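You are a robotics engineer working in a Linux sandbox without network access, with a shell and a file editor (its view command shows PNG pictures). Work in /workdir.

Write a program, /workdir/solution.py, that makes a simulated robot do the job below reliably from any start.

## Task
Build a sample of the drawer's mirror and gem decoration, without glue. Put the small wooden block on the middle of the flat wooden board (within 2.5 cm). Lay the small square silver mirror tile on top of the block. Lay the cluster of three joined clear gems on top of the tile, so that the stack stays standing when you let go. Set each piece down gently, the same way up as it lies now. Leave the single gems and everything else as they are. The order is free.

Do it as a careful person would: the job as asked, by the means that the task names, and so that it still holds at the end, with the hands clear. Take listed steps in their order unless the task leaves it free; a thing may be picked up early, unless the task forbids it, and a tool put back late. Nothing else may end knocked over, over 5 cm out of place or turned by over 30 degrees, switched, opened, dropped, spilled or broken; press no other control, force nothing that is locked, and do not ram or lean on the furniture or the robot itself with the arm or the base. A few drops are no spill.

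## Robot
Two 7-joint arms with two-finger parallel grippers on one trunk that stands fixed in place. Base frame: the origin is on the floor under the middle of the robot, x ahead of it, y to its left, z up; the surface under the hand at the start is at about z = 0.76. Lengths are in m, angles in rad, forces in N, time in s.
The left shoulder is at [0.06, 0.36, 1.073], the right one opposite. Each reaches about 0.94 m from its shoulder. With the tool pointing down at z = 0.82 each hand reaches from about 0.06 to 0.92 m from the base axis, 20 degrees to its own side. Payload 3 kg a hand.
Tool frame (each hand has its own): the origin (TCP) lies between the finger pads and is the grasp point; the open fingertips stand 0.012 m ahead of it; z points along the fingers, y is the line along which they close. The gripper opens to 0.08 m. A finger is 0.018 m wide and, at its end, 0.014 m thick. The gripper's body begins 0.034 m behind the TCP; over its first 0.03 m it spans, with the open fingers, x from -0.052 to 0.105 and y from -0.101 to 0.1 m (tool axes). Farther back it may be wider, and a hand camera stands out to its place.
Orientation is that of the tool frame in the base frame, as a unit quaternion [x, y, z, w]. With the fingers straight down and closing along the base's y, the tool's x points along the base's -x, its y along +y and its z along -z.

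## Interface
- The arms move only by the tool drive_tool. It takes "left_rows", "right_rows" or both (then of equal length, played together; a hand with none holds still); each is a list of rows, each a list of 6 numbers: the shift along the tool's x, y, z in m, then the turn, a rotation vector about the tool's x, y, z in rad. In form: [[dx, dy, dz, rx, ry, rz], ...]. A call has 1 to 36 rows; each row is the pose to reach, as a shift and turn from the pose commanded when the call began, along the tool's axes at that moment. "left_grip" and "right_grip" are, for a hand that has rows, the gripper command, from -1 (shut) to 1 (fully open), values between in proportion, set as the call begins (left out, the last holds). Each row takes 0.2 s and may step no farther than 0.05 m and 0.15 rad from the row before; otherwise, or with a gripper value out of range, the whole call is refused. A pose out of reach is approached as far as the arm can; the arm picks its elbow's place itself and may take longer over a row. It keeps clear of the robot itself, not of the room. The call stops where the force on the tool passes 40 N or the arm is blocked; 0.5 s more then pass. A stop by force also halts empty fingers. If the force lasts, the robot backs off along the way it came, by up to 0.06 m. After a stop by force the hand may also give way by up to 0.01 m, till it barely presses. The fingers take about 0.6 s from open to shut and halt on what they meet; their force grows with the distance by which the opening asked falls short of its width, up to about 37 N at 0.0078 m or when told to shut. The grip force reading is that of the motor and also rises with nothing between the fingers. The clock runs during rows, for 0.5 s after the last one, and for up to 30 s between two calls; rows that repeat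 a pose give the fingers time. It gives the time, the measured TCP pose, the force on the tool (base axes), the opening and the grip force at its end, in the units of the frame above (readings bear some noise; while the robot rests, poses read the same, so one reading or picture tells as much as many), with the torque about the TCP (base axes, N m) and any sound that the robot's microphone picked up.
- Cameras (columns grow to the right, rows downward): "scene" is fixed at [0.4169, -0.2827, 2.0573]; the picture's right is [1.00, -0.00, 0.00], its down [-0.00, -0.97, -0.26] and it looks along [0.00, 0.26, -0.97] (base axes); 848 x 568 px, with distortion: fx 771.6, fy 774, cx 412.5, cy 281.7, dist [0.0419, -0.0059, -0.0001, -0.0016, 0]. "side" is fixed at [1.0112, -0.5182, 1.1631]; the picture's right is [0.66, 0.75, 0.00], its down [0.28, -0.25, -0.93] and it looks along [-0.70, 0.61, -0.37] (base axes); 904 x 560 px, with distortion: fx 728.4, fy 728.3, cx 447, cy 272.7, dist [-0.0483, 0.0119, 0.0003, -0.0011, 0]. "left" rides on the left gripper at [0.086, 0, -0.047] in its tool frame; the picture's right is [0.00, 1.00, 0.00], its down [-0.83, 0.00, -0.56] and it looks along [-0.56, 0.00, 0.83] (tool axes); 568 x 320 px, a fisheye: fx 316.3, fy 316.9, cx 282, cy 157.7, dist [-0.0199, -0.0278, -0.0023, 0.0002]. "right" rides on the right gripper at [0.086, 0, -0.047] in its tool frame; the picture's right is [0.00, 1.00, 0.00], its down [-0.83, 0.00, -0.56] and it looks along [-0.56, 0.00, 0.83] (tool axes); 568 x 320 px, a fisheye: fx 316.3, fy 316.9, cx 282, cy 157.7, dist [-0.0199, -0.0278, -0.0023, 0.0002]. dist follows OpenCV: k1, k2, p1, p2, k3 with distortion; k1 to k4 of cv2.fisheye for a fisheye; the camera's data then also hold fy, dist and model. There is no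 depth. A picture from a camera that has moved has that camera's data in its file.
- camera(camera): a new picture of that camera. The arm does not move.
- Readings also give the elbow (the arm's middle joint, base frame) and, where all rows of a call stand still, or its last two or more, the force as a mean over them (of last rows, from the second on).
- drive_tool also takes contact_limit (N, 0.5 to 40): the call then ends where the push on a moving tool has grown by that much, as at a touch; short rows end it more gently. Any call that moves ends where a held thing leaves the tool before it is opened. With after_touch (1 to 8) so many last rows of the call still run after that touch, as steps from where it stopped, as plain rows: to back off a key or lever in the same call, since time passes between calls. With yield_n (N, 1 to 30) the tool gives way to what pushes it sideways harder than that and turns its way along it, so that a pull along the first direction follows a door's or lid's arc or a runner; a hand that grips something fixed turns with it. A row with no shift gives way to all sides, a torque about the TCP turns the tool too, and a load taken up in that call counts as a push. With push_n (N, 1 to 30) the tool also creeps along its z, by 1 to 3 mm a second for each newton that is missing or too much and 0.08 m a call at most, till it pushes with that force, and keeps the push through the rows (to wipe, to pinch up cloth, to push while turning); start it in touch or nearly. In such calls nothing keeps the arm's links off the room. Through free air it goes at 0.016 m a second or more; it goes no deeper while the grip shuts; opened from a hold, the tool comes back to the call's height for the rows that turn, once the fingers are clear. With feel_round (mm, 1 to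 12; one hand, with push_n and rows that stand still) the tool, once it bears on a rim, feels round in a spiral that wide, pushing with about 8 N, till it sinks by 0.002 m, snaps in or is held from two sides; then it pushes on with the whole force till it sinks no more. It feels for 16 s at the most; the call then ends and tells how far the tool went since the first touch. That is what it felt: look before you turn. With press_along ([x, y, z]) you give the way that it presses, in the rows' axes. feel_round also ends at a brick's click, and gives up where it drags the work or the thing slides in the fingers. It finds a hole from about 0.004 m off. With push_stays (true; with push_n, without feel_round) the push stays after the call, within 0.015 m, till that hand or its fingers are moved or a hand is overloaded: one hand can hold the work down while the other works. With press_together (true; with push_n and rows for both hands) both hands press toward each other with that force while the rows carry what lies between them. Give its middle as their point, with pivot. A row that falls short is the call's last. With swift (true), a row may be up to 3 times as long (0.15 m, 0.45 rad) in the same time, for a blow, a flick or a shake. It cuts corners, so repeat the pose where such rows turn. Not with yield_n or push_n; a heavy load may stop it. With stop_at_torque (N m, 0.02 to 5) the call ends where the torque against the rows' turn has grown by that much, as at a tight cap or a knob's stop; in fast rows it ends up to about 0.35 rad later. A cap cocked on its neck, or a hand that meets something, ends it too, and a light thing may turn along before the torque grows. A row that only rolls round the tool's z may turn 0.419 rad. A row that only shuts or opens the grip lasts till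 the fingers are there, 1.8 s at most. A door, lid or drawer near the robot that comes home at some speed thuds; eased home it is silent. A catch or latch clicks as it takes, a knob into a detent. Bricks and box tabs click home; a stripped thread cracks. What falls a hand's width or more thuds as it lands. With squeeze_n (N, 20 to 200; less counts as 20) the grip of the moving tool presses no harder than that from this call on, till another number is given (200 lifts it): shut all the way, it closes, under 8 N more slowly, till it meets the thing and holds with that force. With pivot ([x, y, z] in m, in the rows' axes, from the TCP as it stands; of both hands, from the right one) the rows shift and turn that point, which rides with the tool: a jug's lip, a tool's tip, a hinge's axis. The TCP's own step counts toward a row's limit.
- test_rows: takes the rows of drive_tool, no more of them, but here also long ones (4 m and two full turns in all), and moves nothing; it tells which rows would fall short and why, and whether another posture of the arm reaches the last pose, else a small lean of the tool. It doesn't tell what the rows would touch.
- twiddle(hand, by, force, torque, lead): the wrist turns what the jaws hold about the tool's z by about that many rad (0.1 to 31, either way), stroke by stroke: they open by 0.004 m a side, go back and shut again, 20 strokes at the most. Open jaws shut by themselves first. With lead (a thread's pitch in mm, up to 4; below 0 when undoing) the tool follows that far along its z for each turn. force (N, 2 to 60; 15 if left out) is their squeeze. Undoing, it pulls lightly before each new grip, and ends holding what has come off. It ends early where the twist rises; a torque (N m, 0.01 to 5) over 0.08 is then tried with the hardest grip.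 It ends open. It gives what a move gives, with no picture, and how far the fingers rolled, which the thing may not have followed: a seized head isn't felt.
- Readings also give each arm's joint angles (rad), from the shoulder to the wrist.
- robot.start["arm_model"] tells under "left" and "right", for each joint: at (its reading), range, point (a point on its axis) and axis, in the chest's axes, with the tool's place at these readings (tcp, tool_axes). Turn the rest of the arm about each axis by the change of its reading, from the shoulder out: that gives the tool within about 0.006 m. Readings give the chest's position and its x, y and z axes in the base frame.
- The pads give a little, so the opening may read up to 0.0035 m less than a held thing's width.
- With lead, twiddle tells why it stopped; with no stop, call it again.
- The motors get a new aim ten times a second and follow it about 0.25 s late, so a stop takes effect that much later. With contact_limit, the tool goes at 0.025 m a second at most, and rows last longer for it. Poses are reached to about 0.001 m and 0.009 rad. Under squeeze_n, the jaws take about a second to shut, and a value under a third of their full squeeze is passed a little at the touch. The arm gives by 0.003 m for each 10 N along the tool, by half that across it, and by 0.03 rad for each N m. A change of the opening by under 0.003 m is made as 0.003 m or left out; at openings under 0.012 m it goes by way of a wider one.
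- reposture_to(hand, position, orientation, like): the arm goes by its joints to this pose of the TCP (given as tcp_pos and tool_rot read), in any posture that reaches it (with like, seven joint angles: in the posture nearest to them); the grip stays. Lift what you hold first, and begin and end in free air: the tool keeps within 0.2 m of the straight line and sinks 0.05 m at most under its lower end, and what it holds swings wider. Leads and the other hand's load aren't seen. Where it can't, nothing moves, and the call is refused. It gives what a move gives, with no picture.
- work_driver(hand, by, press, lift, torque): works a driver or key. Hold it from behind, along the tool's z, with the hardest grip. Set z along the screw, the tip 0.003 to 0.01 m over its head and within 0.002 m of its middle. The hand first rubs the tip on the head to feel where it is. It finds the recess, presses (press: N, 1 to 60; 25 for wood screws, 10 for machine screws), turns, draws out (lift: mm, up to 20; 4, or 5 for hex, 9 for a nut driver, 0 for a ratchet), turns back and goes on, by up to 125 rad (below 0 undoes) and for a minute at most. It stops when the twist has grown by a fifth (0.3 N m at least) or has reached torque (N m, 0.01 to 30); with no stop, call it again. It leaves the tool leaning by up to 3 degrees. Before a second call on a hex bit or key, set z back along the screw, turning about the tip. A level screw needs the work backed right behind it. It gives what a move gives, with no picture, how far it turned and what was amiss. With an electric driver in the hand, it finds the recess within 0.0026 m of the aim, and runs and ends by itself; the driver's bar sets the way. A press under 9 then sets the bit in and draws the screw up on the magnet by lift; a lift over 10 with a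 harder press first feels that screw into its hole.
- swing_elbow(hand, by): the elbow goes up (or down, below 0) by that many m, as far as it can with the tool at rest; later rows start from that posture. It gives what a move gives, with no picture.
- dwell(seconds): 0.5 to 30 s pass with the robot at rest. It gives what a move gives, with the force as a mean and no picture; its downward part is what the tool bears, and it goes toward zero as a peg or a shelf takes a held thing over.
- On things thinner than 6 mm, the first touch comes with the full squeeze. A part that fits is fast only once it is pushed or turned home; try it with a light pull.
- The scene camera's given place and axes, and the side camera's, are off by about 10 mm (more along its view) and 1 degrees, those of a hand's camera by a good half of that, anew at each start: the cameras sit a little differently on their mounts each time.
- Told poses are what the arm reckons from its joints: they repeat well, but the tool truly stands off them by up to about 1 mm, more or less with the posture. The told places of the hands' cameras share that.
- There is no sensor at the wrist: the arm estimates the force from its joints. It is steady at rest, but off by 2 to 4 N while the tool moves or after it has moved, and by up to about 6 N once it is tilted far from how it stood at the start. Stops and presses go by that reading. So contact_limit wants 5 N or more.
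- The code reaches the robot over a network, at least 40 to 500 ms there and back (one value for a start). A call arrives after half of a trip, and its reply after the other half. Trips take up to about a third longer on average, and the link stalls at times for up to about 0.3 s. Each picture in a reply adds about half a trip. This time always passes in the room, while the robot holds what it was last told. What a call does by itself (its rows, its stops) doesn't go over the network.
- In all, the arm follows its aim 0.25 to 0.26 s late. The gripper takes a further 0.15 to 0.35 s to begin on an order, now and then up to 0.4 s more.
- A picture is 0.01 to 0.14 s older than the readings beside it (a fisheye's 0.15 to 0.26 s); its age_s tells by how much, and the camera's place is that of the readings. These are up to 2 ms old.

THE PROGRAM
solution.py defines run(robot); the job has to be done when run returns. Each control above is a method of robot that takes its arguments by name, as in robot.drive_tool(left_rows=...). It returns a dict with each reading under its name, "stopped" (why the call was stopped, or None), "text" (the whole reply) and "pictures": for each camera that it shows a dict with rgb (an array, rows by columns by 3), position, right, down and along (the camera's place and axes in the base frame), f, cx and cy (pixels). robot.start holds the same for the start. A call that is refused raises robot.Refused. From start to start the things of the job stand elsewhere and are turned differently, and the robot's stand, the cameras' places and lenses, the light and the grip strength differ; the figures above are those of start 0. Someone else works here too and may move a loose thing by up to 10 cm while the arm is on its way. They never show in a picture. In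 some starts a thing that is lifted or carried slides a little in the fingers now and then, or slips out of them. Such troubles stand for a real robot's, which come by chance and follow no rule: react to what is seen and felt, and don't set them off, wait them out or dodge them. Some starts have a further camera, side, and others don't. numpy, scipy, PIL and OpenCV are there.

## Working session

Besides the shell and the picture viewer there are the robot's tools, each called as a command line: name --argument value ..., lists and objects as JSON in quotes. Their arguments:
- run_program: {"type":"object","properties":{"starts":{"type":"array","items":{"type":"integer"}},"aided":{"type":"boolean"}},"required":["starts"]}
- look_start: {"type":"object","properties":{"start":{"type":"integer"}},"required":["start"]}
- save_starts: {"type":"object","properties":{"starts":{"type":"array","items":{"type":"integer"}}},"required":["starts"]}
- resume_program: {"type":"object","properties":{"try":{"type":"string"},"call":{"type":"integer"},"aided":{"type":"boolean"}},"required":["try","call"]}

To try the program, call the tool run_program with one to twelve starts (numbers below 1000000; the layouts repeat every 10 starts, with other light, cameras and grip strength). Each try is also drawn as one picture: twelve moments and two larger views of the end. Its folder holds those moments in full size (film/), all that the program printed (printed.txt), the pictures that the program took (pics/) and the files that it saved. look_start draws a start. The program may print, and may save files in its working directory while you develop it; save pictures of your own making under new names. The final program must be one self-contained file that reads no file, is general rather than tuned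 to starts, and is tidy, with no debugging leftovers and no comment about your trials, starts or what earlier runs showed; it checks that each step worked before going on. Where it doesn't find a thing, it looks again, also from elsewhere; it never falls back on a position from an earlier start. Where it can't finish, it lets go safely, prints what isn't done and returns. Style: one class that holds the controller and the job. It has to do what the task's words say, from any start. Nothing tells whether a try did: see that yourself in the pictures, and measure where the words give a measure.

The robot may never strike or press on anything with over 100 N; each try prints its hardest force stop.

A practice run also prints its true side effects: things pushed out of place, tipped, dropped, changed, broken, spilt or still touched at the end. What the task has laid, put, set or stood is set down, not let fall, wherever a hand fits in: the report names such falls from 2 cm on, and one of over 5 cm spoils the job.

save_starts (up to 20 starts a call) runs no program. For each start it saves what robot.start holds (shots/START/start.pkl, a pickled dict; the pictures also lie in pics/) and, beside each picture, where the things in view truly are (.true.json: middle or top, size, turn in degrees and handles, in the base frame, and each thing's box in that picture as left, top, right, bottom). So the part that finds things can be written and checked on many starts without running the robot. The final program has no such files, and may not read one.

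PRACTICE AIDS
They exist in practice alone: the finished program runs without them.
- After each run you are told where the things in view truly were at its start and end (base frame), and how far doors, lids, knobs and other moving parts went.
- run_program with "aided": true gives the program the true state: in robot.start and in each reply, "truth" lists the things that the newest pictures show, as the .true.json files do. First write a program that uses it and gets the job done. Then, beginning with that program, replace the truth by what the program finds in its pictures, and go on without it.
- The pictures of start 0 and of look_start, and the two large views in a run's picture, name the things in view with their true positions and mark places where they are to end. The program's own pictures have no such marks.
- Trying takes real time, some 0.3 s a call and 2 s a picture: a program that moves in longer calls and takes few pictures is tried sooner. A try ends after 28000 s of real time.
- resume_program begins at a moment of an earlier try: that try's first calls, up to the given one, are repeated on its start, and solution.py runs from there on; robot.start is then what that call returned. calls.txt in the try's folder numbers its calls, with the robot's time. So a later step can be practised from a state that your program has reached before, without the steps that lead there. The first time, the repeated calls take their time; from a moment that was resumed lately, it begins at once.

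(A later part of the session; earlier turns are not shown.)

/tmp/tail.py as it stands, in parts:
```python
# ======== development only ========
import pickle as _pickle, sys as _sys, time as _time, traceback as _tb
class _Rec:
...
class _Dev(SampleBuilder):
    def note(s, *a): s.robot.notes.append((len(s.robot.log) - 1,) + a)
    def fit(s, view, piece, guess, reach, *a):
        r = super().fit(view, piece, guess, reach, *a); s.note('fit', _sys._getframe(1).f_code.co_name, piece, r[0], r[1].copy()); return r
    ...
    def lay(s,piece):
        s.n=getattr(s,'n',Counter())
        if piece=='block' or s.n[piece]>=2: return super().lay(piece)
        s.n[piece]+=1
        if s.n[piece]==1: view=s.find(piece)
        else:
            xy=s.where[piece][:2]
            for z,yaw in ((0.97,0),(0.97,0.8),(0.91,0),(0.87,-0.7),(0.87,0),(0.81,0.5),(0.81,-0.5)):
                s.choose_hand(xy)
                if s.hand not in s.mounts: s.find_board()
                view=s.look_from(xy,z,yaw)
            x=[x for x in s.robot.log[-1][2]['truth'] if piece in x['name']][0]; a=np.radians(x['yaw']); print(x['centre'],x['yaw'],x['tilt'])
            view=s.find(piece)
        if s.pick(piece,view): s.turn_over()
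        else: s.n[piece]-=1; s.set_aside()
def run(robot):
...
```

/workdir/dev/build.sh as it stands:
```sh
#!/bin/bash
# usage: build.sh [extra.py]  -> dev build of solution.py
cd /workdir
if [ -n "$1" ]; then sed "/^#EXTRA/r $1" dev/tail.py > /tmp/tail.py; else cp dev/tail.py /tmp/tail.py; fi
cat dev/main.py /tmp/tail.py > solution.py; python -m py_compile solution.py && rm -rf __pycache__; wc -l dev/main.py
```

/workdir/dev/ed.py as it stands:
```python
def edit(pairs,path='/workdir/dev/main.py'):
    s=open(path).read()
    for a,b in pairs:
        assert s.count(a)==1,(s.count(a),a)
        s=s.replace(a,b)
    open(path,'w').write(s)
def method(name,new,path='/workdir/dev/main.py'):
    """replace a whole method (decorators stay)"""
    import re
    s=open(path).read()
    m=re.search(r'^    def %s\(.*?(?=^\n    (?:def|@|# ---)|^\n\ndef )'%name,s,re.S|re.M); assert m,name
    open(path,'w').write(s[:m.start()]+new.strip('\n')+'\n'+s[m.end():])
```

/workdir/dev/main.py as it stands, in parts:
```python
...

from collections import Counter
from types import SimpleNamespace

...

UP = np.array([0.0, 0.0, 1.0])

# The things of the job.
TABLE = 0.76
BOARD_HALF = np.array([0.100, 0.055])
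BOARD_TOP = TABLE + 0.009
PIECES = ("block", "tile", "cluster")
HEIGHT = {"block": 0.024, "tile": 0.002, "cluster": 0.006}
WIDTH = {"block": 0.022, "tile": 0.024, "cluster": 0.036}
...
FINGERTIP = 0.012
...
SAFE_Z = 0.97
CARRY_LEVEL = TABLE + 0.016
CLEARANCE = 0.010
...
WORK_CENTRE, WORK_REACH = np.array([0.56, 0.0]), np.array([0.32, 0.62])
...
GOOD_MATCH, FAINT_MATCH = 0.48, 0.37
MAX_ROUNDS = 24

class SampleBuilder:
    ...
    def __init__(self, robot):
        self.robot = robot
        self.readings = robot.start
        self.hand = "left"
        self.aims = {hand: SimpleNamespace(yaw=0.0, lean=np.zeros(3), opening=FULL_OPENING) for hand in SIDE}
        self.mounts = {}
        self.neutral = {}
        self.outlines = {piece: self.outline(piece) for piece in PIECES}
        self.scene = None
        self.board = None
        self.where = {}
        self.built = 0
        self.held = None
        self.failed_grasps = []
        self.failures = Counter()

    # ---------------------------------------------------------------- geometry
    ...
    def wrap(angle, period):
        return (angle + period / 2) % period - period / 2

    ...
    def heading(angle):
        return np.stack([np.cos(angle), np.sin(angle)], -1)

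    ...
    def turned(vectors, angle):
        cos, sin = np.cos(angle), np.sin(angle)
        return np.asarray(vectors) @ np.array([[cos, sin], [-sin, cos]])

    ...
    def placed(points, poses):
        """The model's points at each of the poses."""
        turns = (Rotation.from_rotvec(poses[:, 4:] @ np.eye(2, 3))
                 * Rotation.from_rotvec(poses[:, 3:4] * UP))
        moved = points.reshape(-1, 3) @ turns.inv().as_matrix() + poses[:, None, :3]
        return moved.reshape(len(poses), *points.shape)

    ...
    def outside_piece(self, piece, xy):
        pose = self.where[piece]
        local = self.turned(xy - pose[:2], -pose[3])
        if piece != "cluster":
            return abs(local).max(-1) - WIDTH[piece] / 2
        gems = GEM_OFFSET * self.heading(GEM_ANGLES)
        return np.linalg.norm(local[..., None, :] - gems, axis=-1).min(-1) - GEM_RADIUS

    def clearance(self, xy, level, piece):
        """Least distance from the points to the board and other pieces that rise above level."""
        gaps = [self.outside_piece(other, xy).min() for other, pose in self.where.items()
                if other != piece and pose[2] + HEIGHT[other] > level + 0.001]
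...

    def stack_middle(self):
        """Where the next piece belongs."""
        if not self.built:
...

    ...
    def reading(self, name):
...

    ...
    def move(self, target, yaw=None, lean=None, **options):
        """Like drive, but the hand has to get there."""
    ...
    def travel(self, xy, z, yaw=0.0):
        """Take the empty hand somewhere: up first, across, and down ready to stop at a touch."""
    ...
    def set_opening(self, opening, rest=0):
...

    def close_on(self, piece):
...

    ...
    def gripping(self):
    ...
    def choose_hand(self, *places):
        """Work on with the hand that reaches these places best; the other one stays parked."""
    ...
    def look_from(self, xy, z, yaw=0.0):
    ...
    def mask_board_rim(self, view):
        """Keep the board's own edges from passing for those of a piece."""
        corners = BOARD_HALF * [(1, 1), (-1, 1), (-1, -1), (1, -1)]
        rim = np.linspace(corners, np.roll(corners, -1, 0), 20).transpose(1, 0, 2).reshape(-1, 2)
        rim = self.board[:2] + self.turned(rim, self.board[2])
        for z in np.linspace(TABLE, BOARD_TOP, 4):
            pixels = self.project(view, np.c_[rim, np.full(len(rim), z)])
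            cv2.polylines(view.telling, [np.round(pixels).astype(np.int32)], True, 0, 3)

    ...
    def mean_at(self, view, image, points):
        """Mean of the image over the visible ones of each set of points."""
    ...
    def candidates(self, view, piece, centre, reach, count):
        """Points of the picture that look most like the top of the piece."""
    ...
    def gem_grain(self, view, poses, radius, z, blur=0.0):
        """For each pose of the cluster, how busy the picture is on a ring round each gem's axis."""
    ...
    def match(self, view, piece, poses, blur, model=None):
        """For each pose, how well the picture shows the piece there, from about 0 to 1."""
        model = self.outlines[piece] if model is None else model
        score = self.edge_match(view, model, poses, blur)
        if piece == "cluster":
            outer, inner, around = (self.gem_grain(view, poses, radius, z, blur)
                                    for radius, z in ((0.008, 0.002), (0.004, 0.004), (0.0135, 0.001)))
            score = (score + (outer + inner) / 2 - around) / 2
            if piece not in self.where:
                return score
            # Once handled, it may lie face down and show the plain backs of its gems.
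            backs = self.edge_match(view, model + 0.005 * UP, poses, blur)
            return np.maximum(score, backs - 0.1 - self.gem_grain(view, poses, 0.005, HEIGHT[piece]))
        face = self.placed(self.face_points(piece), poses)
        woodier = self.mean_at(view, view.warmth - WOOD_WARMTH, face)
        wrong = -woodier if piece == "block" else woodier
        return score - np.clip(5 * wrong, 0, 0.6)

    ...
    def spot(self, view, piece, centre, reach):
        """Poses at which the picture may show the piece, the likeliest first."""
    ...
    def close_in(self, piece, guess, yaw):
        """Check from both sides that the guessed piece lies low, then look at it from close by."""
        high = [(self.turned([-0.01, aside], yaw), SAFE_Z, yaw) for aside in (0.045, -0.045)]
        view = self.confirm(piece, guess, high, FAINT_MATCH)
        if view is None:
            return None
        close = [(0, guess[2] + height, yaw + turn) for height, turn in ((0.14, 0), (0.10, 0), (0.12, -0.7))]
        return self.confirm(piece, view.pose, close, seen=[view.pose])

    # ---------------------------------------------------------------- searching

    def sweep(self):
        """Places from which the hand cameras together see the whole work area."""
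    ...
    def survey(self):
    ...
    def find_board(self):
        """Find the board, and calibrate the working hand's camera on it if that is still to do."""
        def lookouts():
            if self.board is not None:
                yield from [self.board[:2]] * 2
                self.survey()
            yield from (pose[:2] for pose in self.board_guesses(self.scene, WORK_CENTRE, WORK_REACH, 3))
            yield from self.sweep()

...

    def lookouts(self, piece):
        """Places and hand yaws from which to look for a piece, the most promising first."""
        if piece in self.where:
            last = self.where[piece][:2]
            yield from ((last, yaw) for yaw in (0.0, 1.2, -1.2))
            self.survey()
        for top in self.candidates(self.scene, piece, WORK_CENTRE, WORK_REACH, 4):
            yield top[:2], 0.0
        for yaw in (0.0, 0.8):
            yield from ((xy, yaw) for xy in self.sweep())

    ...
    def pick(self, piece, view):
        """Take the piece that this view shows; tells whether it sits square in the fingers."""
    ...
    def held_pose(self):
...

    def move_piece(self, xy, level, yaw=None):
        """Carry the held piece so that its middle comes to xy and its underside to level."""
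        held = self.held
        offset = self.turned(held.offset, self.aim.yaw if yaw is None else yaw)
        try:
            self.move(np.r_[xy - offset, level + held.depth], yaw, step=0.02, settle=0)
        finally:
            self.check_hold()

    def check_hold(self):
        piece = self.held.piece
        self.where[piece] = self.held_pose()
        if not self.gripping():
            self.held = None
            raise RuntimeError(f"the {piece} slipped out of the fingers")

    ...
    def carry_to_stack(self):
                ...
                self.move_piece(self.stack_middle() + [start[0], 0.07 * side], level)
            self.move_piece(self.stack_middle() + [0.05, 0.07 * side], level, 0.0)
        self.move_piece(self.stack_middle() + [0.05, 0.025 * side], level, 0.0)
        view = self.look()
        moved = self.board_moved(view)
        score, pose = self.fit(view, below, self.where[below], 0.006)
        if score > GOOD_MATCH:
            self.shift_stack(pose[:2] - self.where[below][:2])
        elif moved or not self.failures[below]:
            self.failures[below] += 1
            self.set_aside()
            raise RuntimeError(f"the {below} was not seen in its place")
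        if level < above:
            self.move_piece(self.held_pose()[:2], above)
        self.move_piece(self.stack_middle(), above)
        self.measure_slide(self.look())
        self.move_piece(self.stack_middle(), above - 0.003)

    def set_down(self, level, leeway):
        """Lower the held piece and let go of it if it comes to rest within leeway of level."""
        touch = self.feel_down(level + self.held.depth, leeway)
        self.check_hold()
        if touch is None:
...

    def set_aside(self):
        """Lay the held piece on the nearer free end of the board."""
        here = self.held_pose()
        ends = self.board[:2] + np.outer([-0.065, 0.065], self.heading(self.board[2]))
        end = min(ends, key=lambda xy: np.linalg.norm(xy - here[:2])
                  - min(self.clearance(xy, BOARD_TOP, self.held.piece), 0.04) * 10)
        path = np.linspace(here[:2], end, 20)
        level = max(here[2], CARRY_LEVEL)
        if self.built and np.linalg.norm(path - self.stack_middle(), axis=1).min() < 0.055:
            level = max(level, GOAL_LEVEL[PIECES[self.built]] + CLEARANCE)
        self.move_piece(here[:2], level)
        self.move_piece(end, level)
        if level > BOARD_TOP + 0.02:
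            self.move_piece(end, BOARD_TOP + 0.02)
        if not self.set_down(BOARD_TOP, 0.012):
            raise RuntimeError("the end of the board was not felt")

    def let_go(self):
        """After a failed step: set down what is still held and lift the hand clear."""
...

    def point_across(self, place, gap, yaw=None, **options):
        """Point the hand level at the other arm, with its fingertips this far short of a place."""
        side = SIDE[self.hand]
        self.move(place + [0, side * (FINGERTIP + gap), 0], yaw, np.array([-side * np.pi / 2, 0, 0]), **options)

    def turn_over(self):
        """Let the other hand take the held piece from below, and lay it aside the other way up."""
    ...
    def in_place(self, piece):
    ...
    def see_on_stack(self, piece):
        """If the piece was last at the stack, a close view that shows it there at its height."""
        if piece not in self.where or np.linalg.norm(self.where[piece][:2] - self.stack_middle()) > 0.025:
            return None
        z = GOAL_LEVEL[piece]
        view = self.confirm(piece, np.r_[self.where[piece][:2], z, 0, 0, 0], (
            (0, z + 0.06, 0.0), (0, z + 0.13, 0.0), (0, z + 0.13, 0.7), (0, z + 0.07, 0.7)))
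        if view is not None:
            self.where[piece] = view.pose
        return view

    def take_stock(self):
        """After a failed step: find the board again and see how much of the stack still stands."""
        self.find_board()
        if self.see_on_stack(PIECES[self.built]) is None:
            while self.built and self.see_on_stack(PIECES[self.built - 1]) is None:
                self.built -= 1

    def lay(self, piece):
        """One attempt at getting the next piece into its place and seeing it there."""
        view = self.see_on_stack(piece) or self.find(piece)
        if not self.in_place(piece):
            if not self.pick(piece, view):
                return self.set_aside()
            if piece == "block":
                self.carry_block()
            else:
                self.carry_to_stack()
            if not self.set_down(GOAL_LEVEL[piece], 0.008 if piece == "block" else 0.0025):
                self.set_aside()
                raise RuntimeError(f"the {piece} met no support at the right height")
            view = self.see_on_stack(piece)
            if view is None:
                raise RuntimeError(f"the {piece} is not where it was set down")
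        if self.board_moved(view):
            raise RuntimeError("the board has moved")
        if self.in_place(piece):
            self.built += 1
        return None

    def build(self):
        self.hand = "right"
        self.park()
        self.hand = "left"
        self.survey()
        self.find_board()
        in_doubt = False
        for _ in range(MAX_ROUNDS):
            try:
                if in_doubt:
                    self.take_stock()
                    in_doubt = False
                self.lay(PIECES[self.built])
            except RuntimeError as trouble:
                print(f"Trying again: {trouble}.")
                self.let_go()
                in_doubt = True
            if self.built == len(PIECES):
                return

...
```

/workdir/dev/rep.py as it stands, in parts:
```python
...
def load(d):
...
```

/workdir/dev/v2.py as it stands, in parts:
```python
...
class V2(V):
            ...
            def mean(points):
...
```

```bash
cd /workdir/dev; python - <<'E'
from ed import *
edit([
('''        self.failed_grasps = []
        self.failures = Counter()
''','''        self.last_held = {}
        self.in_the_way = []
        self.failed_grasps = []
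        self.overlooked = set()
'''),
('from collections import Counter\n',''),
('''        elif moved or not self.failures[below]:
            self.failures[below] += 1
''','''        elif moved or below not in self.overlooked:
            self.overlooked.add(below)
'''),
('if piece not in self.where:\n                return score','if piece not in self.last_held:\n                return score'),
('CARRY_LEVEL = TABLE + 0.016','CARRY_LEVEL = TABLE + 0.018'),
('MAX_ROUNDS = 24','MAX_ROUNDS = 30'),
('''        self.where[piece] = self.held_pose()
        if not self.gripping():''','''        self.where[piece] = self.held_pose()
        self.last_held[piece] = self.held_pose()[:2]
        if not self.gripping():'''),
('''    def point_across(self''','''    def upside_down(self, view, piece):
        """Whether the tile shows its dark back, or the cluster the plain backs of its gems."""
        poses = self.where[piece][None]
        if piece == "tile":
            bevel = self.outlines[piece][:, :2].mean(1) * [0.95, 0.95, 1]
            return self.mean_at(view, view.colour[..., 0], self.placed(bevel, poses))[0] < -0.9
        return piece == "cluster" and self.gem_grain(view, poses, 0.005, HEIGHT[piece])[0] < 0.35

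    def fallen_block(self, view):
        """If the block lies on its side, its pose with the yaw along its length."""
        pose, stretch = self.where["block"], HEIGHT["block"] / WIDTH["block"]
        lying = self.outlines["block"] * [stretch, 1, 1 / stretch]
        standing = self.fit(view, "block", pose, 0.004)[0]
        score, pose = max((self.fit(view, "block", pose + [0, 0, 0, turn, 0, 0], 0.004, lying)
                           for turn in (0, np.pi / 2)), key=lambda fit: fit[0])
        return pose if score > standing + 0.03 and not pose[4:].any() else None

    def stand_up(self, pose):
        """Take the fallen block with the hand leaning one way, and lay it aside leaning the other.

        Its top is the end that points away from where it left the fingers.
        """
        yaw = self.wrap(pose[3], np.pi)
        top_ahead = (pose[:2] - self.last_held["block"]) @ self.heading(yaw) > 0
        first, last = np.outer((0.70, -0.38) if top_ahead else (-0.38, 0.70),
                               np.r_[self.heading(yaw + np.pi / 2), 0])
        grip = pose[:3] + 0.016 * UP + Rotation.from_rotvec(first).apply(FINGERTIP * UP)
        self.travel(grip[:2], grip[2] + 0.04, yaw)
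        self.set_opening(WIDTH["block"] + 0.012)
        self.move(self.position, lean=first)
        self.move(grip, step=0.002, contact_limit=7)
        self.close_on("block")
        self.held = SimpleNamespace(piece="block", offset=np.zeros(2), yaw=0.0, depth=0.028)
        self.move_piece(grip[:2], CARRY_LEVEL, lean=last)
        self.set_aside()

    def point_across(self'''),
('''    def move_piece(self, xy, level, yaw=None):''','''    def move_piece(self, xy, level, yaw=None, lean=None):'''),
('level + held.depth], yaw, step=0.02','level + held.depth], yaw, lean, step=0.02'),
('''        self.set_aside()

    # ---------------------------------------------------------------- the job
''','''        self.set_aside()

    def clear_away(self, piece):
        """Get a piece off the middle of the board."""
        view = self.find(piece)
        if np.linalg.norm(self.where[piece][:2] - self.board[:2]) < 0.04:
            self.pick(piece, view)
            self.set_aside()
        self.in_the_way.remove(piece)

    # ---------------------------------------------------------------- the job
'''),
('''                self.lay(PIECES[self.built])
''','''                if self.in_the_way:
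                    self.clear_away(self.in_the_way[0])
                else:
                    self.lay(PIECES[self.built])
'''),
('''        view = self.see_on_stack(piece) or self.find(piece)
        if not self.in_place(piece):
            if not self.pick(piece, view):
                return self.set_aside()
''','''        view = self.find(piece)
        handled = piece in self.last_held
        fallen = self.fallen_block(view) if handled and piece == "block" else None
        if fallen is not None:
            return self.stand_up(fallen)
        upside_down = handled and self.upside_down(view, piece)
        if upside_down or not self.in_place(piece):
            if not self.pick(piece, view):
                return self.set_aside()
            if upside_down:
                return self.turn_over()
'''),
('''        if view is not None:
            self.where[piece] = view.pose
        return view
''','''        if view is None:
            self.where[piece][2] = BOARD_TOP
        else:
            self.where[piece] = view.pose
        return view
'''),
('''                self.built -= 1

    def lay''','''                self.built -= 1

    def lay'''),
])
method('lookouts','''
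    def lookouts(self, piece):
        """Places and hand yaws from which to look for a piece, the most promising first."""
        for top in self.candidates(self.scene, piece, WORK_CENTRE, WORK_REACH, 4):
            yield top[:2], 0.0
        for yaw in (0.0, 0.8):
            yield from ((xy, yaw) for xy in self.sweep())
''')
method('find','''
    def search(self, piece, lookouts):
        """Go from lookout to lookout till the piece is seen from close by; gives that view or None."""
        for xy, yaw in lookouts:
            self.choose_hand(xy, self.board[:2])
            if self.hand not in self.mounts:
                self.find_board()
            try:
                view = self.look_from(xy - 0.03 * self.heading(yaw), SAFE_Z, yaw)
                for guess in self.spot(view, piece, xy + 0.025 * self.heading(yaw), 0.16):
                    close = self.close_in(piece, guess, yaw)
                    if close is not None:
                        self.where[piece] = close.pose
                        return close
            except RuntimeError as trouble:
                print(f"Looking for the {piece}: {trouble}.")
        return None

    def find(self, piece):
        """A close view of the piece: on the stack, where it last was, or anywhere."""
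        if piece in self.where:
            last = self.where[piece][:2]
            view = self.see_on_stack(piece) or self.search(piece, [(last, yaw) for yaw in (0.0, 1.2, -1.2)])
            if view is not None:
                return view
            if self.built and np.linalg.norm(last - self.stack_middle()) < 0.06:
                loose = [name for name in PIECES[self.built:] if name in self.last_held]
                self.in_the_way, self.built = [*PIECES[self.built - 1::-1], *loose], 0
                raise RuntimeError(f"the {piece} may be leaning on the stack, which has to come down")
            self.survey()
        view = self.search(piece, self.lookouts(piece))
        if view is None:
            raise LookupError(f"the {piece} was not found")
        return view
''')
method('set_aside','''
    def set_aside(self):
        """Lay the held piece on the nearest free corner of the board."""
        piece, here = self.held.piece, self.held_pose()
        corners = self.board[:2] + self.turned(CORNERS * [0.068, 0.026], self.board[2])
        corner = min(corners, key=lambda xy: np.linalg.norm(xy - here[:2])
                     - 10 * min(self.clearance(xy, BOARD_TOP, piece), 0.04))
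        path = np.linspace(here[:2], corner, 20)
        tops = [pose[2] + HEIGHT[name] + CLEARANCE for name, pose in self.where.items()
                if name != piece and self.outside_piece(name, path).min() < 0.04]
        level = max(here[2], CARRY_LEVEL, *tops)
        self.move_piece(here[:2], level)
        self.move_piece(corner, level)
        if level > BOARD_TOP + 0.02:
            self.move_piece(corner, BOARD_TOP + 0.02)
        if not self.set_down(BOARD_TOP, 0.012):
            raise RuntimeError("the corner of the board was not felt")
''')
edit([
('corners = BOARD_HALF * [(1, 1), (-1, 1), (-1, -1), (1, -1)]','corners = BOARD_HALF * CORNERS'),
('UP = np.array([0.0, 0.0, 1.0])\n','UP = np.array([0.0, 0.0, 1.0])\nCORNERS = np.array([(1, 1), (-1, 1), (-1, -1), (1, -1)])\n'),
])
E
sed -i 's/^import pickle as _pickle/from collections import Counter\nimport pickle as _pickle/' tail.py
cat > x_drop2.py <<'E'
    DROPS={'block':1,'tile':1,'cluster':1}
    def due(s):
        s.n=getattr(s,'n',Counter()); s.rng=getattr(s,'rng',None) or np.random.default_rng(int(abs(s.robot.start['left_tcp_pos'][0])*1e5))
        s.n[s.held.piece]+=1; return s.n[s.held.piece]<=s.DROPS[s.held.piece]
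    def drop(s):
        s.set_opening(s.reading('width')+0.012,rest=2); s.note('DROP',s.held.piece); s.check_hold()
    def carry_block(s):
        if s.due():
            here=s.held_pose()[:2]; loc=s.turned(here-s.board[:2],-s.board[2])
            k=(abs(loc)-BOARD_HALF).argmax(); p=np.clip(loc+s.rng.uniform(-.02,.02,2),-BOARD_HALF+.01,BOARD_HALF-.01)
            p[k]=np.sign(loc[k])*(BOARD_HALF[k]+s.rng.uniform(0.002,.009))
            s.move_piece(here,CARRY_LEVEL); s.move_piece(s.board[:2]+s.turned(p,s.board[2]),CARRY_LEVEL,s.rng.uniform(-.6,.6)); s.drop()
        super().carry_block()
    def move_piece(s,xy,level,*a,**k):
        if _sys._getframe(1).f_code.co_name=='carry_to_stack' and np.linalg.norm(xy-s.stack_middle())<1e-6 and s.due():
            d=s.held_pose()[:2]-xy; r=s.rng.uniform(*{'tile':(.013,.022),'cluster':(.012,.028)}[s.held.piece])
            super().move_piece(xy+d/np.linalg.norm(d)*r,level); s.drop()
        super().move_piece(xy,level,*a,**k)
E
./build.sh dev/x_drop2.py; python rep.py ../runs/019_start45 0 62 | grep -i 'cal \|MOVED'; python - <<'E'
import sys; sys.path.insert(0,'/workdir/dev')
from off import *
for d in sorted(glob.glob('/workdir/runs/019*')+glob.glob('/workdir/runs/011*')):
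    log,notes,T=load(d); s=''
    for n in notes:
        if n[1]=='cal' and n[3] or n[1]=='board' and n[3]:
            x=T[n[0]][0]['board']; s+=f" {n[1]}{n[0]} {np.round((n[5][:2]-x['centre'][:2])*1e3,1)} {(np.degrees(n[5][2])-x['yaw']+90)%180-90:.1f}"
    print(d[-11:],s)
E
```

```text
1174 dev/main.py
22 find_board/calibrate cal left True err [-0.2 -1.3]
43 carry_block board MOVED [ 0.523 -0.06   1.636] h:b 0.00(0.5 -1.0 -1 0°)
52 see_on_stack/confirm f:b 0.75(1.3 -1.1 0 -2°) board MOVED [ 0.528 -0.059  1.634]
/011_start0  cal21 [ 0.4 -0.4] -0.2 cal90 [0.3 1.5] -0.1
/011_start1  cal21 [0.  0.7] -0.3
/011_start3  cal21 [-0.4 -1. ] -0.5 cal90 [1.  1.6] -0.4
/011_start5  cal21 [ 0.4 -0.3] -0.2
/011_start7  cal21 [-0.9  0.4] 0.7 cal88 [ 0.9 -1. ] 0.6
/011_start8  cal21 [-0.3 -2.1] -0.2 cal96 [0.2 1.8] -0.1
019_start40  cal21 [0.6 0.9] -0.1 cal74 [-2.2  0.2] -0.2
019_start41  cal21 [0.8 1.2] -0.2
019_start43  cal21 [-0.  -0.6] -0.3 cal89 [0.1 2.2] -0.4
019_start45  cal22 [-0.2 -1.3] -0.4 board43 [-5.3 -1.7] -0.2 board52 [-0.4 -1.2] -0.4 cal120 [-1.6  0.2] -0.2
019_start47  cal21 [-1.  -0.1] 0.6 cal74 [-0.6 -1.2] 0.5
019_start48  cal21 [-0.5 -0.7] -0.1 board42 [-4.7  4.7] -0.1 board46 [-0.4 -0.9] 0.0 cal75 [ 1.  -2.1] -0.2
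```

```bash
cd /workdir; wc -l dev/main.py solution.py; ls runs | tail -8; cat dev/x_drop2.py; cat dev/build.sh
```

```text
  1174 dev/main.py
  1226 solution.py
  2400 total
019_start43
019_start45
019_start47
019_start48
020_start50
020_start52
021_start50
021_start52
    DROPS={'block':1,'tile':1,'cluster':1}
    def due(s):
        s.n=getattr(s,'n',Counter()); s.rng=getattr(s,'rng',None) or np.random.default_rng(int(abs(s.robot.start['left_tcp_pos'][0])*1e5))
        s.n[s.held.piece]+=1; return s.n[s.held.piece]<=s.DROPS[s.held.piece]
    def drop(s):
        s.set_opening(s.reading('width')+0.012,rest=2); s.note('DROP',s.held.piece); s.check_hold()
    def carry_block(s):
        if s.due():
            here=s.held_pose()[:2]; loc=s.turned(here-s.board[:2],-s.board[2])
            k=(abs(loc)-BOARD_HALF).argmax(); p=np.clip(loc+s.rng.uniform(-.02,.02,2),-BOARD_HALF+.01,BOARD_HALF-.01)
            p[k]=np.sign(loc[k])*(BOARD_HALF[k]+s.rng.uniform(0.002,.009))
            s.move_piece(here,CARRY_LEVEL); s.move_piece(s.board[:2]+s.turned(p,s.board[2]),CARRY_LEVEL,s.rng.uniform(-.6,.6)); s.drop()
        super().carry_block()
    def move_piece(s,xy,level,*a,**k):
        if _sys._getframe(1).f_code.co_name=='carry_to_stack' and np.linalg.norm(xy-s.stack_middle())<1e-6 and s.due():
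            d=s.held_pose()[:2]-xy; r=s.rng.uniform(*{'tile':(.013,.022),'cluster':(.012,.028)}[s.held.piece])
            super().move_piece(xy+d/np.linalg.norm(d)*r,level); s.drop()
        super().move_piece(xy,level,*a,**k)
#!/bin/bash
# usage: build.sh [extra.py]  -> dev build of solution.py
cd /workdir
if [ -n "$1" ]; then sed "/^#EXTRA/r $1" dev/tail.py > /tmp/tail.py; else cp dev/tail.py /tmp/tail.py; fi
cat dev/main.py /tmp/tail.py > solution.py; python -m py_compile solution.py && rm -rf __pycache__; wc -l dev/main.py
```

```bash
cd /workdir; sed -n 1,420p dev/main.py
```

```text
"""Stack a wooden block, a mirror tile and a gem cluster on the middle of a wooden board.

The pose of a piece is the middle of its underside, its yaw, and its lean about x and y, all in
the base frame; that of the board is [x, y, yaw]. A step that fails raises RuntimeError, and
the job goes on from what the cameras show next.
"""

from types import SimpleNamespace

import cv2
import numpy as np
from scipy.optimize import least_squares
from scipy.spatial.transform import Rotation

UP = np.array([0.0, 0.0, 1.0])
CORNERS = np.array([(1, 1), (-1, 1), (-1, -1), (1, -1)])

# The things of the job.
TABLE = 0.76
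BOARD_HALF = np.array([0.100, 0.055])
BOARD_TOP = TABLE + 0.009
PIECES = ("block", "tile", "cluster")
HEIGHT = {"block": 0.024, "tile": 0.002, "cluster": 0.006}
WIDTH = {"block": 0.022, "tile": 0.024, "cluster": 0.036}
SYMMETRY = {"block": np.pi / 2, "tile": np.pi / 2, "cluster": 2 * np.pi / 3}
GEM_RADIUS, GEM_OFFSET = 0.010, 0.0118
GEM_ANGLES = np.arange(3) * 2 * np.pi / 3

# Where they are to end.
GOAL_LEVEL = {"block": BOARD_TOP, "tile": BOARD_TOP + 0.024, "cluster": BOARD_TOP + 0.026}
TOLERANCE = {"block": 0.012, "tile": 0.006, "cluster": 0.006}

# The robot.
SIDE = {"left": 1, "right": -1}
SHOULDER = {hand: np.array([0.06, 0.36 * side]) for hand, side in SIDE.items()}
NEAREST_X, EASY_REACH, FULL_REACH = 0.29, 0.76, 0.80
POINT_DOWN = Rotation.from_quat([0, 1, 0, 0])
FINGERTIP = 0.012
FULL_OPENING = 0.08
GRASP_HEIGHT = {"block": 0.012, "tile": 0.0, "cluster": 0.0}
GRASP_SPACING = {"block": np.pi / 2, "tile": np.pi / 2, "cluster": np.pi / 3}
SAFE_Z = 0.97
CARRY_LEVEL = TABLE + 0.018
CLEARANCE = 0.010
MEETING = np.array([0.48, 0.0, 0.97])
WORK_CENTRE, WORK_REACH = np.array([0.56, 0.0]), np.array([0.32, 0.62])

WOOD_WARMTH = 0.29
GOOD_MATCH, FAINT_MATCH = 0.48, 0.37
MAX_ROUNDS = 30


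class SampleBuilder:
    """Controller and job."""

    def __init__(self, robot):
        self.robot = robot
        self.readings = robot.start
        self.hand = "left"
        self.aims = {hand: SimpleNamespace(yaw=0.0, lean=np.zeros(3), opening=FULL_OPENING) for hand in SIDE}
        self.mounts = {}
        self.neutral = {}
        self.outlines = {piece: self.outline(piece) for piece in PIECES}
        self.scene = None
        self.board = None
        self.where = {}
        self.built = 0
        self.held = None
        self.last_held = {}
        self.in_the_way = []
        self.failed_grasps = []
        self.overlooked = set()

    # ---------------------------------------------------------------- geometry

    @staticmethod
    def wrap(angle, period):
        return (angle + period / 2) % period - period / 2

    @staticmethod
    def heading(angle):
        return np.stack([np.cos(angle), np.sin(angle)], -1)

    @staticmethod
    def turned(vectors, angle):
        cos, sin = np.cos(angle), np.sin(angle)
        return np.asarray(vectors) @ np.array([[cos, sin], [-sin, cos]])

    @staticmethod
    def placed(points, poses):
        """The model's points at each of the poses."""
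        turns = (Rotation.from_rotvec(poses[:, 4:] @ np.eye(2, 3))
                 * Rotation.from_rotvec(poses[:, 3:4] * UP))
        moved = points.reshape(-1, 3) @ turns.inv().as_matrix() + poses[:, None, :3]
        return moved.reshape(len(poses), *points.shape)

    def gem_rings(self, radius, z, span):
        """Points on the outer arc of each of the cluster's three gems."""
        arcs = self.heading(GEM_ANGLES[:, None] + np.linspace(-span, span, 9))
        xy = GEM_OFFSET * self.heading(GEM_ANGLES)[:, None] + radius * arcs
        return np.dstack([xy, np.full(xy.shape[:2], z)])

    def outline(self, piece):
        """A piece's edges as (start, end, normal, normal); one shows if either face does."""
        if piece == "cluster":
            rings = self.gem_rings(GEM_RADIUS, 0.001, 2.1)
            return np.array([(a, b, UP, UP) for ring in rings for a, b in zip(ring, ring[1:])])
        edges = []
        for out in np.array([(1.0, 0, 0), (0, 1, 0), (-1, 0, 0), (0, -1, 0)]):
            along = np.cross(UP, out)
            if piece == "block":
                rims = ((0.011, HEIGHT[piece], UP), (0.011, 0.0, out))
                corner = 0.011 * (out + along)
                edges.append((corner + 0.002 * UP, corner + 0.022 * UP, out, along))
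            else:
                rims = ((0.012, 0.001, UP), (0.0106, HEIGHT[piece], UP))
            for half, z, normal in rims:
                middle = half * out + z * UP
                edges += [(middle, middle + s * half * along, normal, normal) for s in (-0.9, 0.9)]
        return np.array(edges)

    def rim_points(self, piece, pose):
        return self.placed(self.outlines[piece][:, :2], pose[None]).reshape(-1, 3)

    def face_points(self, piece):
        return self.outlines[piece][:, 1] * [0.6, 0.6, 0] + [0, 0, HEIGHT[piece]]

    def outside_board(self, xy):
        """Distance from the board's rim, below zero on the board."""
        return (abs(self.turned(xy - self.board[:2], -self.board[2])) - BOARD_HALF).max(-1)

    def seated(self, piece, poses):
        """The poses with the height and lean that table, board or the board's rim give them."""
        local = self.turned(poses[:, :2] - self.board[:2], -self.board[2])
        beyond = self.turned(local - np.clip(local, -BOARD_HALF, BOARD_HALF), self.board[2])
        gap = np.linalg.norm(beyond, axis=1)
        out = beyond / np.maximum(gap, 1e-9)[:, None]
        rim = self.placed(self.outlines[piece][:, 1], poses * [0, 0, 0, 1, 0, 0])
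        extent = (rim[..., :2] * out[:, None]).sum(-1)
        foot, head = extent.max(1), -extent.min(1)
        lean = np.arctan2(BOARD_TOP - TABLE, gap + 0.85 * foot)
        lean *= gap < head * np.cos(lean)
        z = np.where(gap > 0, TABLE + foot * np.sin(lean), BOARD_TOP)
        return np.c_[poses[:, :2], z, poses[:, 3], lean[:, None] * self.turned(out, np.pi / 2)]

    @staticmethod
    def ground(pose):
        """The height of what the piece's lowest part rests on."""
        return TABLE if pose[4:].any() else pose[2]

    def outside_piece(self, piece, xy):
        pose = self.where[piece]
        local = self.turned(xy - pose[:2], -pose[3])
        if piece != "cluster":
            return abs(local).max(-1) - WIDTH[piece] / 2
        gems = GEM_OFFSET * self.heading(GEM_ANGLES)
        return np.linalg.norm(local[..., None, :] - gems, axis=-1).min(-1) - GEM_RADIUS

    def clearance(self, xy, level, piece):
        """Least distance from the points to the board and other pieces that rise above level."""
        gaps = [self.outside_piece(other, xy).min() for other, pose in self.where.items()
                if other != piece and pose[2] + HEIGHT[other] > level + 0.001]
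        if level < BOARD_TOP - 0.001:
            gaps.append(self.outside_board(xy).min())
        return min(gaps, default=1.0)

    def stack_middle(self):
        """Where the next piece belongs."""
        if not self.built:
            return self.board[:2]
        return np.mean([self.where[piece][:2] for piece in PIECES[:self.built]], axis=0)

    def shift_stack(self, shift):
        for piece in PIECES[:self.built]:
            self.where[piece][:2] += shift

    # ---------------------------------------------------------------- arms

    def reading(self, name):
        return np.array(self.readings[f"{self.hand}_{name}"])

    @property
    def aim(self):
        """What the working hand was last told."""
        return self.aims[self.hand]

    @property
    def position(self):
        return self.reading("tcp_pos")

    def send(self, rows, **options):
        """Play rows with the working hand; tells why they stopped early, if they did."""
        options[f"{self.hand}_rows"] = np.asarray(rows, float).tolist()
        self.readings = self.robot.drive_tool(**options)
        return self.readings["stopped"]

    def drive(self, target, yaw=None, lean=None, step=0.04, settle=1, **options):
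        """Go straight to target; the fingers point down but for the lean, a rotation vector."""
        aim = self.aim
        aim.yaw = aim.yaw if yaw is None else yaw
        aim.lean = aim.lean if lean is None else lean
        attitude = Rotation.from_rotvec(aim.lean) * Rotation.from_rotvec(aim.yaw * UP) * POINT_DOWN
        to_tool = Rotation.from_quat(self.reading("tool_rot")).inv()
        shift = to_tool.apply(np.asarray(target) - self.position)
        turn = (to_tool * attitude).as_rotvec()
        count = np.ceil(max(np.linalg.norm(shift) / step, np.linalg.norm(turn) / 0.12, 1))
        count = min(count, 36 - settle)
        shares = np.minimum(np.arange(1, count + settle + 1) / count, 1)
        return self.send(shares[:, None] * np.r_[shift, turn], **options)

    def move(self, target, yaw=None, lean=None, **options):
        """Like drive, but the hand has to get there."""
        for _ in range(2):
            stopped = self.drive(target, yaw, lean, **options)
            if stopped:
                raise RuntimeError(f"the {self.hand} hand was stopped on its way")
            if np.linalg.norm(target - self.position) < 0.004:
                return
        raise RuntimeError(f"the {self.hand} hand does not reach {np.round(target, 2)}")

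    def within_reach(self, xy):
        """The nearest place that the working hand reaches at any height that it works at."""
        out = np.r_[max(xy[0], NEAREST_X), xy[1]] - SHOULDER[self.hand]
        return SHOULDER[self.hand] + out * min(1, EASY_REACH / np.linalg.norm(out))

    def travel(self, xy, z, yaw=0.0):
        """Take the empty hand somewhere: up first, across, and down ready to stop at a touch."""
        here = self.position
        near = np.linalg.norm(xy - here[:2]) < 0.08
        cruise = max(z, here[2] if near else SAFE_Z)
        rise = min(cruise, SAFE_Z)
        if rise > here[2] + 0.005:
            self.move(np.r_[here[:2] if near else self.within_reach(here[:2]), rise], settle=0)
        if abs(yaw - self.aim.yaw) > 2.5 or self.aim.lean.any():
            self.move(self.position, 0.0, np.zeros(3), settle=0)
        if np.linalg.norm(np.r_[xy, cruise] - self.position) > 0.003 or abs(yaw - self.aim.yaw) > 0.02:
            self.move(np.r_[xy, cruise], yaw)
        if cruise > z + 0.002:
            self.move(np.r_[xy, z], yaw, step=0.01, contact_limit=12)

    def feel_down(self, expected, leeway):
        """Sink till the tool bears on something within leeway of the expected height.

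        Gives the height of the touch, or None. A touch at an odd height has to repeat.
        """
        xy, touch = self.position[:2], None
        upper, lower = expected + leeway + 0.001, expected - leeway - 0.003
        for _ in range(8):
            z = self.position[2]
            far = z > upper + 0.003
            goal = upper if far else max(lower, z - 0.017)
            if self.drive(np.r_[xy, goal], step=0.003 if far else 0.0005, settle=0, contact_limit=5):
                z = self.position[2]
                if abs(z - expected) < 0.0012 or (touch is not None and touch - z < 0.0006):
                    return z if abs(z - expected) < leeway else None
                touch = z
            elif goal == lower:
                break
        return None

    def set_opening(self, opening, rest=0):
        self.aim.opening = min(opening, FULL_OPENING)
        grip = {f"{self.hand}_grip": float(2 * self.aim.opening / FULL_OPENING - 1)}
        self.send(np.zeros((1, 6)), squeeze_n=20, **grip)
        if rest:
            self.send(np.zeros((rest, 6)))

    def close_on(self, piece):
        self.set_opening(WIDTH[piece] - 0.0022, rest=3)
        if self.reading("width") > self.aim.opening + 0.0005 and self.reading("gripper_force") < 8:
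            self.set_opening(self.aim.opening - 0.003, rest=3)
        if not self.gripping():
            raise RuntimeError(f"the fingers missed the {piece}")

    def open_fully(self):
        if self.aim.opening < FULL_OPENING:
            self.set_opening(FULL_OPENING)

    def gripping(self):
        return (self.reading("width") > self.aim.opening + 0.0005
                and self.reading("gripper_force") > 2)

    def park(self):
        self.travel(np.array([0.30, 0.55 * SIDE[self.hand]]), 1.05)
        self.open_fully()

    def choose_hand(self, *places):
        """Work on with the hand that reaches these places best; the other one stays parked."""
        stretch = {hand: max(np.linalg.norm(xy - SHOULDER[hand]) for xy in places) for hand in SIDE}
        across = max(-SIDE[self.hand] * xy[1] for xy in places)
        best = min(stretch, key=stretch.get)
        if best != self.hand and (stretch[self.hand] > 0.74 or across > 0.2):
            self.park()
            self.hand = best

    # ---------------------------------------------------------------- pictures

    def look(self, camera=None):
        """Take a picture, by default with the working hand, and prepare it for measuring."""
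        camera = camera or self.hand
        picture = self.robot.camera(camera=camera)["pictures"][camera]
        rgb = picture["rgb"].astype(np.float32)
        red, green, blue = np.moveaxis(np.log(rgb + 16), 2, 0)
        light, warm = (red + green + blue) / 3, red - blue
        bright = light > np.percentile(light, 60)
        neutral = np.percentile(warm[bright], 15)
        if camera == "scene" or self.position[2] > SAFE_Z - 0.02:
            self.neutral[camera] = neutral
        neutral = min(neutral, self.neutral.get(camera, neutral) + 0.05)
        view = SimpleNamespace(
            camera=camera, lens=picture, slopes={}, yellow=rgb[..., 0] - rgb[..., 2],
            colour=np.dstack([light - np.median(light[bright]), warm - neutral,
                              green - (red + blue) / 2]),
            warmth=(warm - neutral) * np.interp(rgb[..., 0], (235, 255), (1, 1.4)).astype(np.float32),
            free=np.pad(np.ones_like(light[2:-2, 2:-2]), 2))
        view.grain = np.clip(np.hypot(*self.slopes(view, 0.7))[..., 0] / 0.2, 0, 1)
        self.remount(view, self.mounts.get(camera, np.zeros(6)))
        if camera == self.hand:
            self.mask_fingers(view)
        view.telling = view.free.copy()
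        if self.board is not None:
            self.mask_board_rim(view)
        return view

    def look_from(self, xy, z, yaw=0.0):
        self.travel(self.within_reach(xy), z, yaw)
        if z > TABLE + 0.07:
            self.open_fully()
        return self.look()

    def mask_fingers(self, view):
        tool = Rotation.from_quat(self.reading("tool_rot"))
        margin = 0.001 if view.camera in self.mounts else 0.006
        profile = ((-margin, 0.011 + margin), (0.014 + margin, 0.011 + margin),
                   (0.034 + margin, -0.03), (-margin, -0.03))
        for side in (-1, 1):
            corners = [(x, side * (self.reading("width") / 2 + y), z)
                       for x in (-0.008 - margin, 0.008 + margin) for y, z in profile]
            pixels = self.project(view, self.position + tool.apply(corners))
            cv2.fillConvexPoly(view.free, cv2.convexHull(np.round(pixels).astype(np.int32)), 0)

    def mask_board_rim(self, view):
        """Keep the board's own edges from passing for those of a piece."""
        corners = BOARD_HALF * CORNERS
        rim = np.linspace(corners, np.roll(corners, -1, 0), 20).transpose(1, 0, 2).reshape(-1, 2)
        rim = self.board[:2] + self.turned(rim, self.board[2])
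        for z in np.linspace(TABLE, BOARD_TOP, 4):
            pixels = self.project(view, np.c_[rim, np.full(len(rim), z)])
            cv2.polylines(view.telling, [np.round(pixels).astype(np.int32)], True, 0, 3)

    def blank(self, mask, view, piece, pose):
        """Take a piece's silhouette out of a mask."""
        pixels = self.project(view, self.rim_points(piece, pose))
        hull = cv2.convexHull(np.round(pixels).astype(np.int32))
        cv2.fillConvexPoly(mask, hull, 0)
        cv2.polylines(mask, [hull], True, 0, 5)

    @staticmethod
    def remount(view, mount):
        """Correct the camera's told pose by a turn and a shift in its own axes."""
        axes = np.array([view.lens[name] for name in ("right", "down", "along")])
        view.axes = Rotation.from_rotvec(mount[:3]).as_matrix() @ axes
        view.origin = np.array(view.lens["position"]) + mount[3:] @ axes

    @staticmethod
    def project(view, points):
        x, y, z = np.moveaxis(((points - view.origin) @ view.axes.T).astype(np.float32), -1, 0)
        lens = view.lens
        k = [float(value) for value in lens["dist"]]
        if lens["model"] == "fisheye":
            radius = np.maximum(np.hypot(x, y), 1e-9)
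            angle = np.minimum(np.arctan2(radius, z), 1.3)
            s = angle * angle
            gain = angle * (1 + s * (k[0] + s * (k[1] + s * (k[2] + s * k[3])))) / radius
        else:
            z = np.maximum(z, 1e-3)
            s = np.minimum((x * x + y * y) / (z * z), 1)
            gain = (1 + s * (k[0] + s * k[1])) / z
        return np.stack([lens["cx"] + lens["f"] * gain * x, lens["cy"] + lens["fy"] * gain * y], -1)

    @staticmethod
    def sample(image, pixels):
        flat = pixels.reshape(-1, 2).astype(np.float32)
        padded = np.pad(flat, ((0, -len(flat) % 512), (0, 0))).reshape(-1, 512, 2)
        values = cv2.remap(image, padded, None, cv2.INTER_LINEAR).reshape(-1, *image.shape[2:])
        return values[:len(flat)].reshape(*pixels.shape[:-1], *image.shape[2:])

    @staticmethod
    def slopes(view, blur):
        """Colour steps along the picture's columns and rows, at this blur in pixels."""
        blur = 2 ** (np.round(2 * np.log2(max(blur, 0.7))) / 2)
        if blur not in view.slopes:
            soft = cv2.GaussianBlur(view.colour, (0, 0), blur) * np.float32(1.25 * np.hypot(blur, 1))
            view.slopes[blur] = [cv2.Sobel(soft, -1, *way, ksize=1) for way in ((1, 0), (0, 1))]
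        return view.slopes[blur]

    def mean_at(self, view, image, points):
        """Mean of the image over the visible ones of each set of points."""
        pixels = self.project(view, points)
        seen = self.sample(view.free, pixels) > 0.99
        return (self.sample(image, pixels) * seen).sum(-1) / np.maximum(seen.sum(-1), 1)

    def top_view(self, view, centre, reach, cell, z):
        """The picture laid flat at height z: places, their colour, and which are visible."""
        counts = np.round(np.broadcast_to(reach, 2) / cell).astype(int)
        x, y = np.meshgrid(*[c + cell * np.arange(-n, n + 1) for c, n in zip(centre, counts)])
        places = np.dstack([x, y, np.full_like(x, z)])
        pixels = self.project(view, places)
        seen = (self.sample(view.free, pixels) > 0.99).astype(np.float32)
        return places[..., :2], self.sample(view.colour, pixels), seen

    @staticmethod
    def woodiness(colour):
        warm = np.clip((colour[..., 1] - 0.1) / 0.25, 0, 1)
        return warm * np.clip((colour[..., 0] + 1.15) / 0.4, 0, 1)

    @staticmethod
    def mean_over(values, seen, shape):
        kernel = shape.astype(np.float32) / shape.sum()
        total, share = (cv2.filter2D(image, -1, kernel, borderType=cv2.BORDER_CONSTANT)
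```

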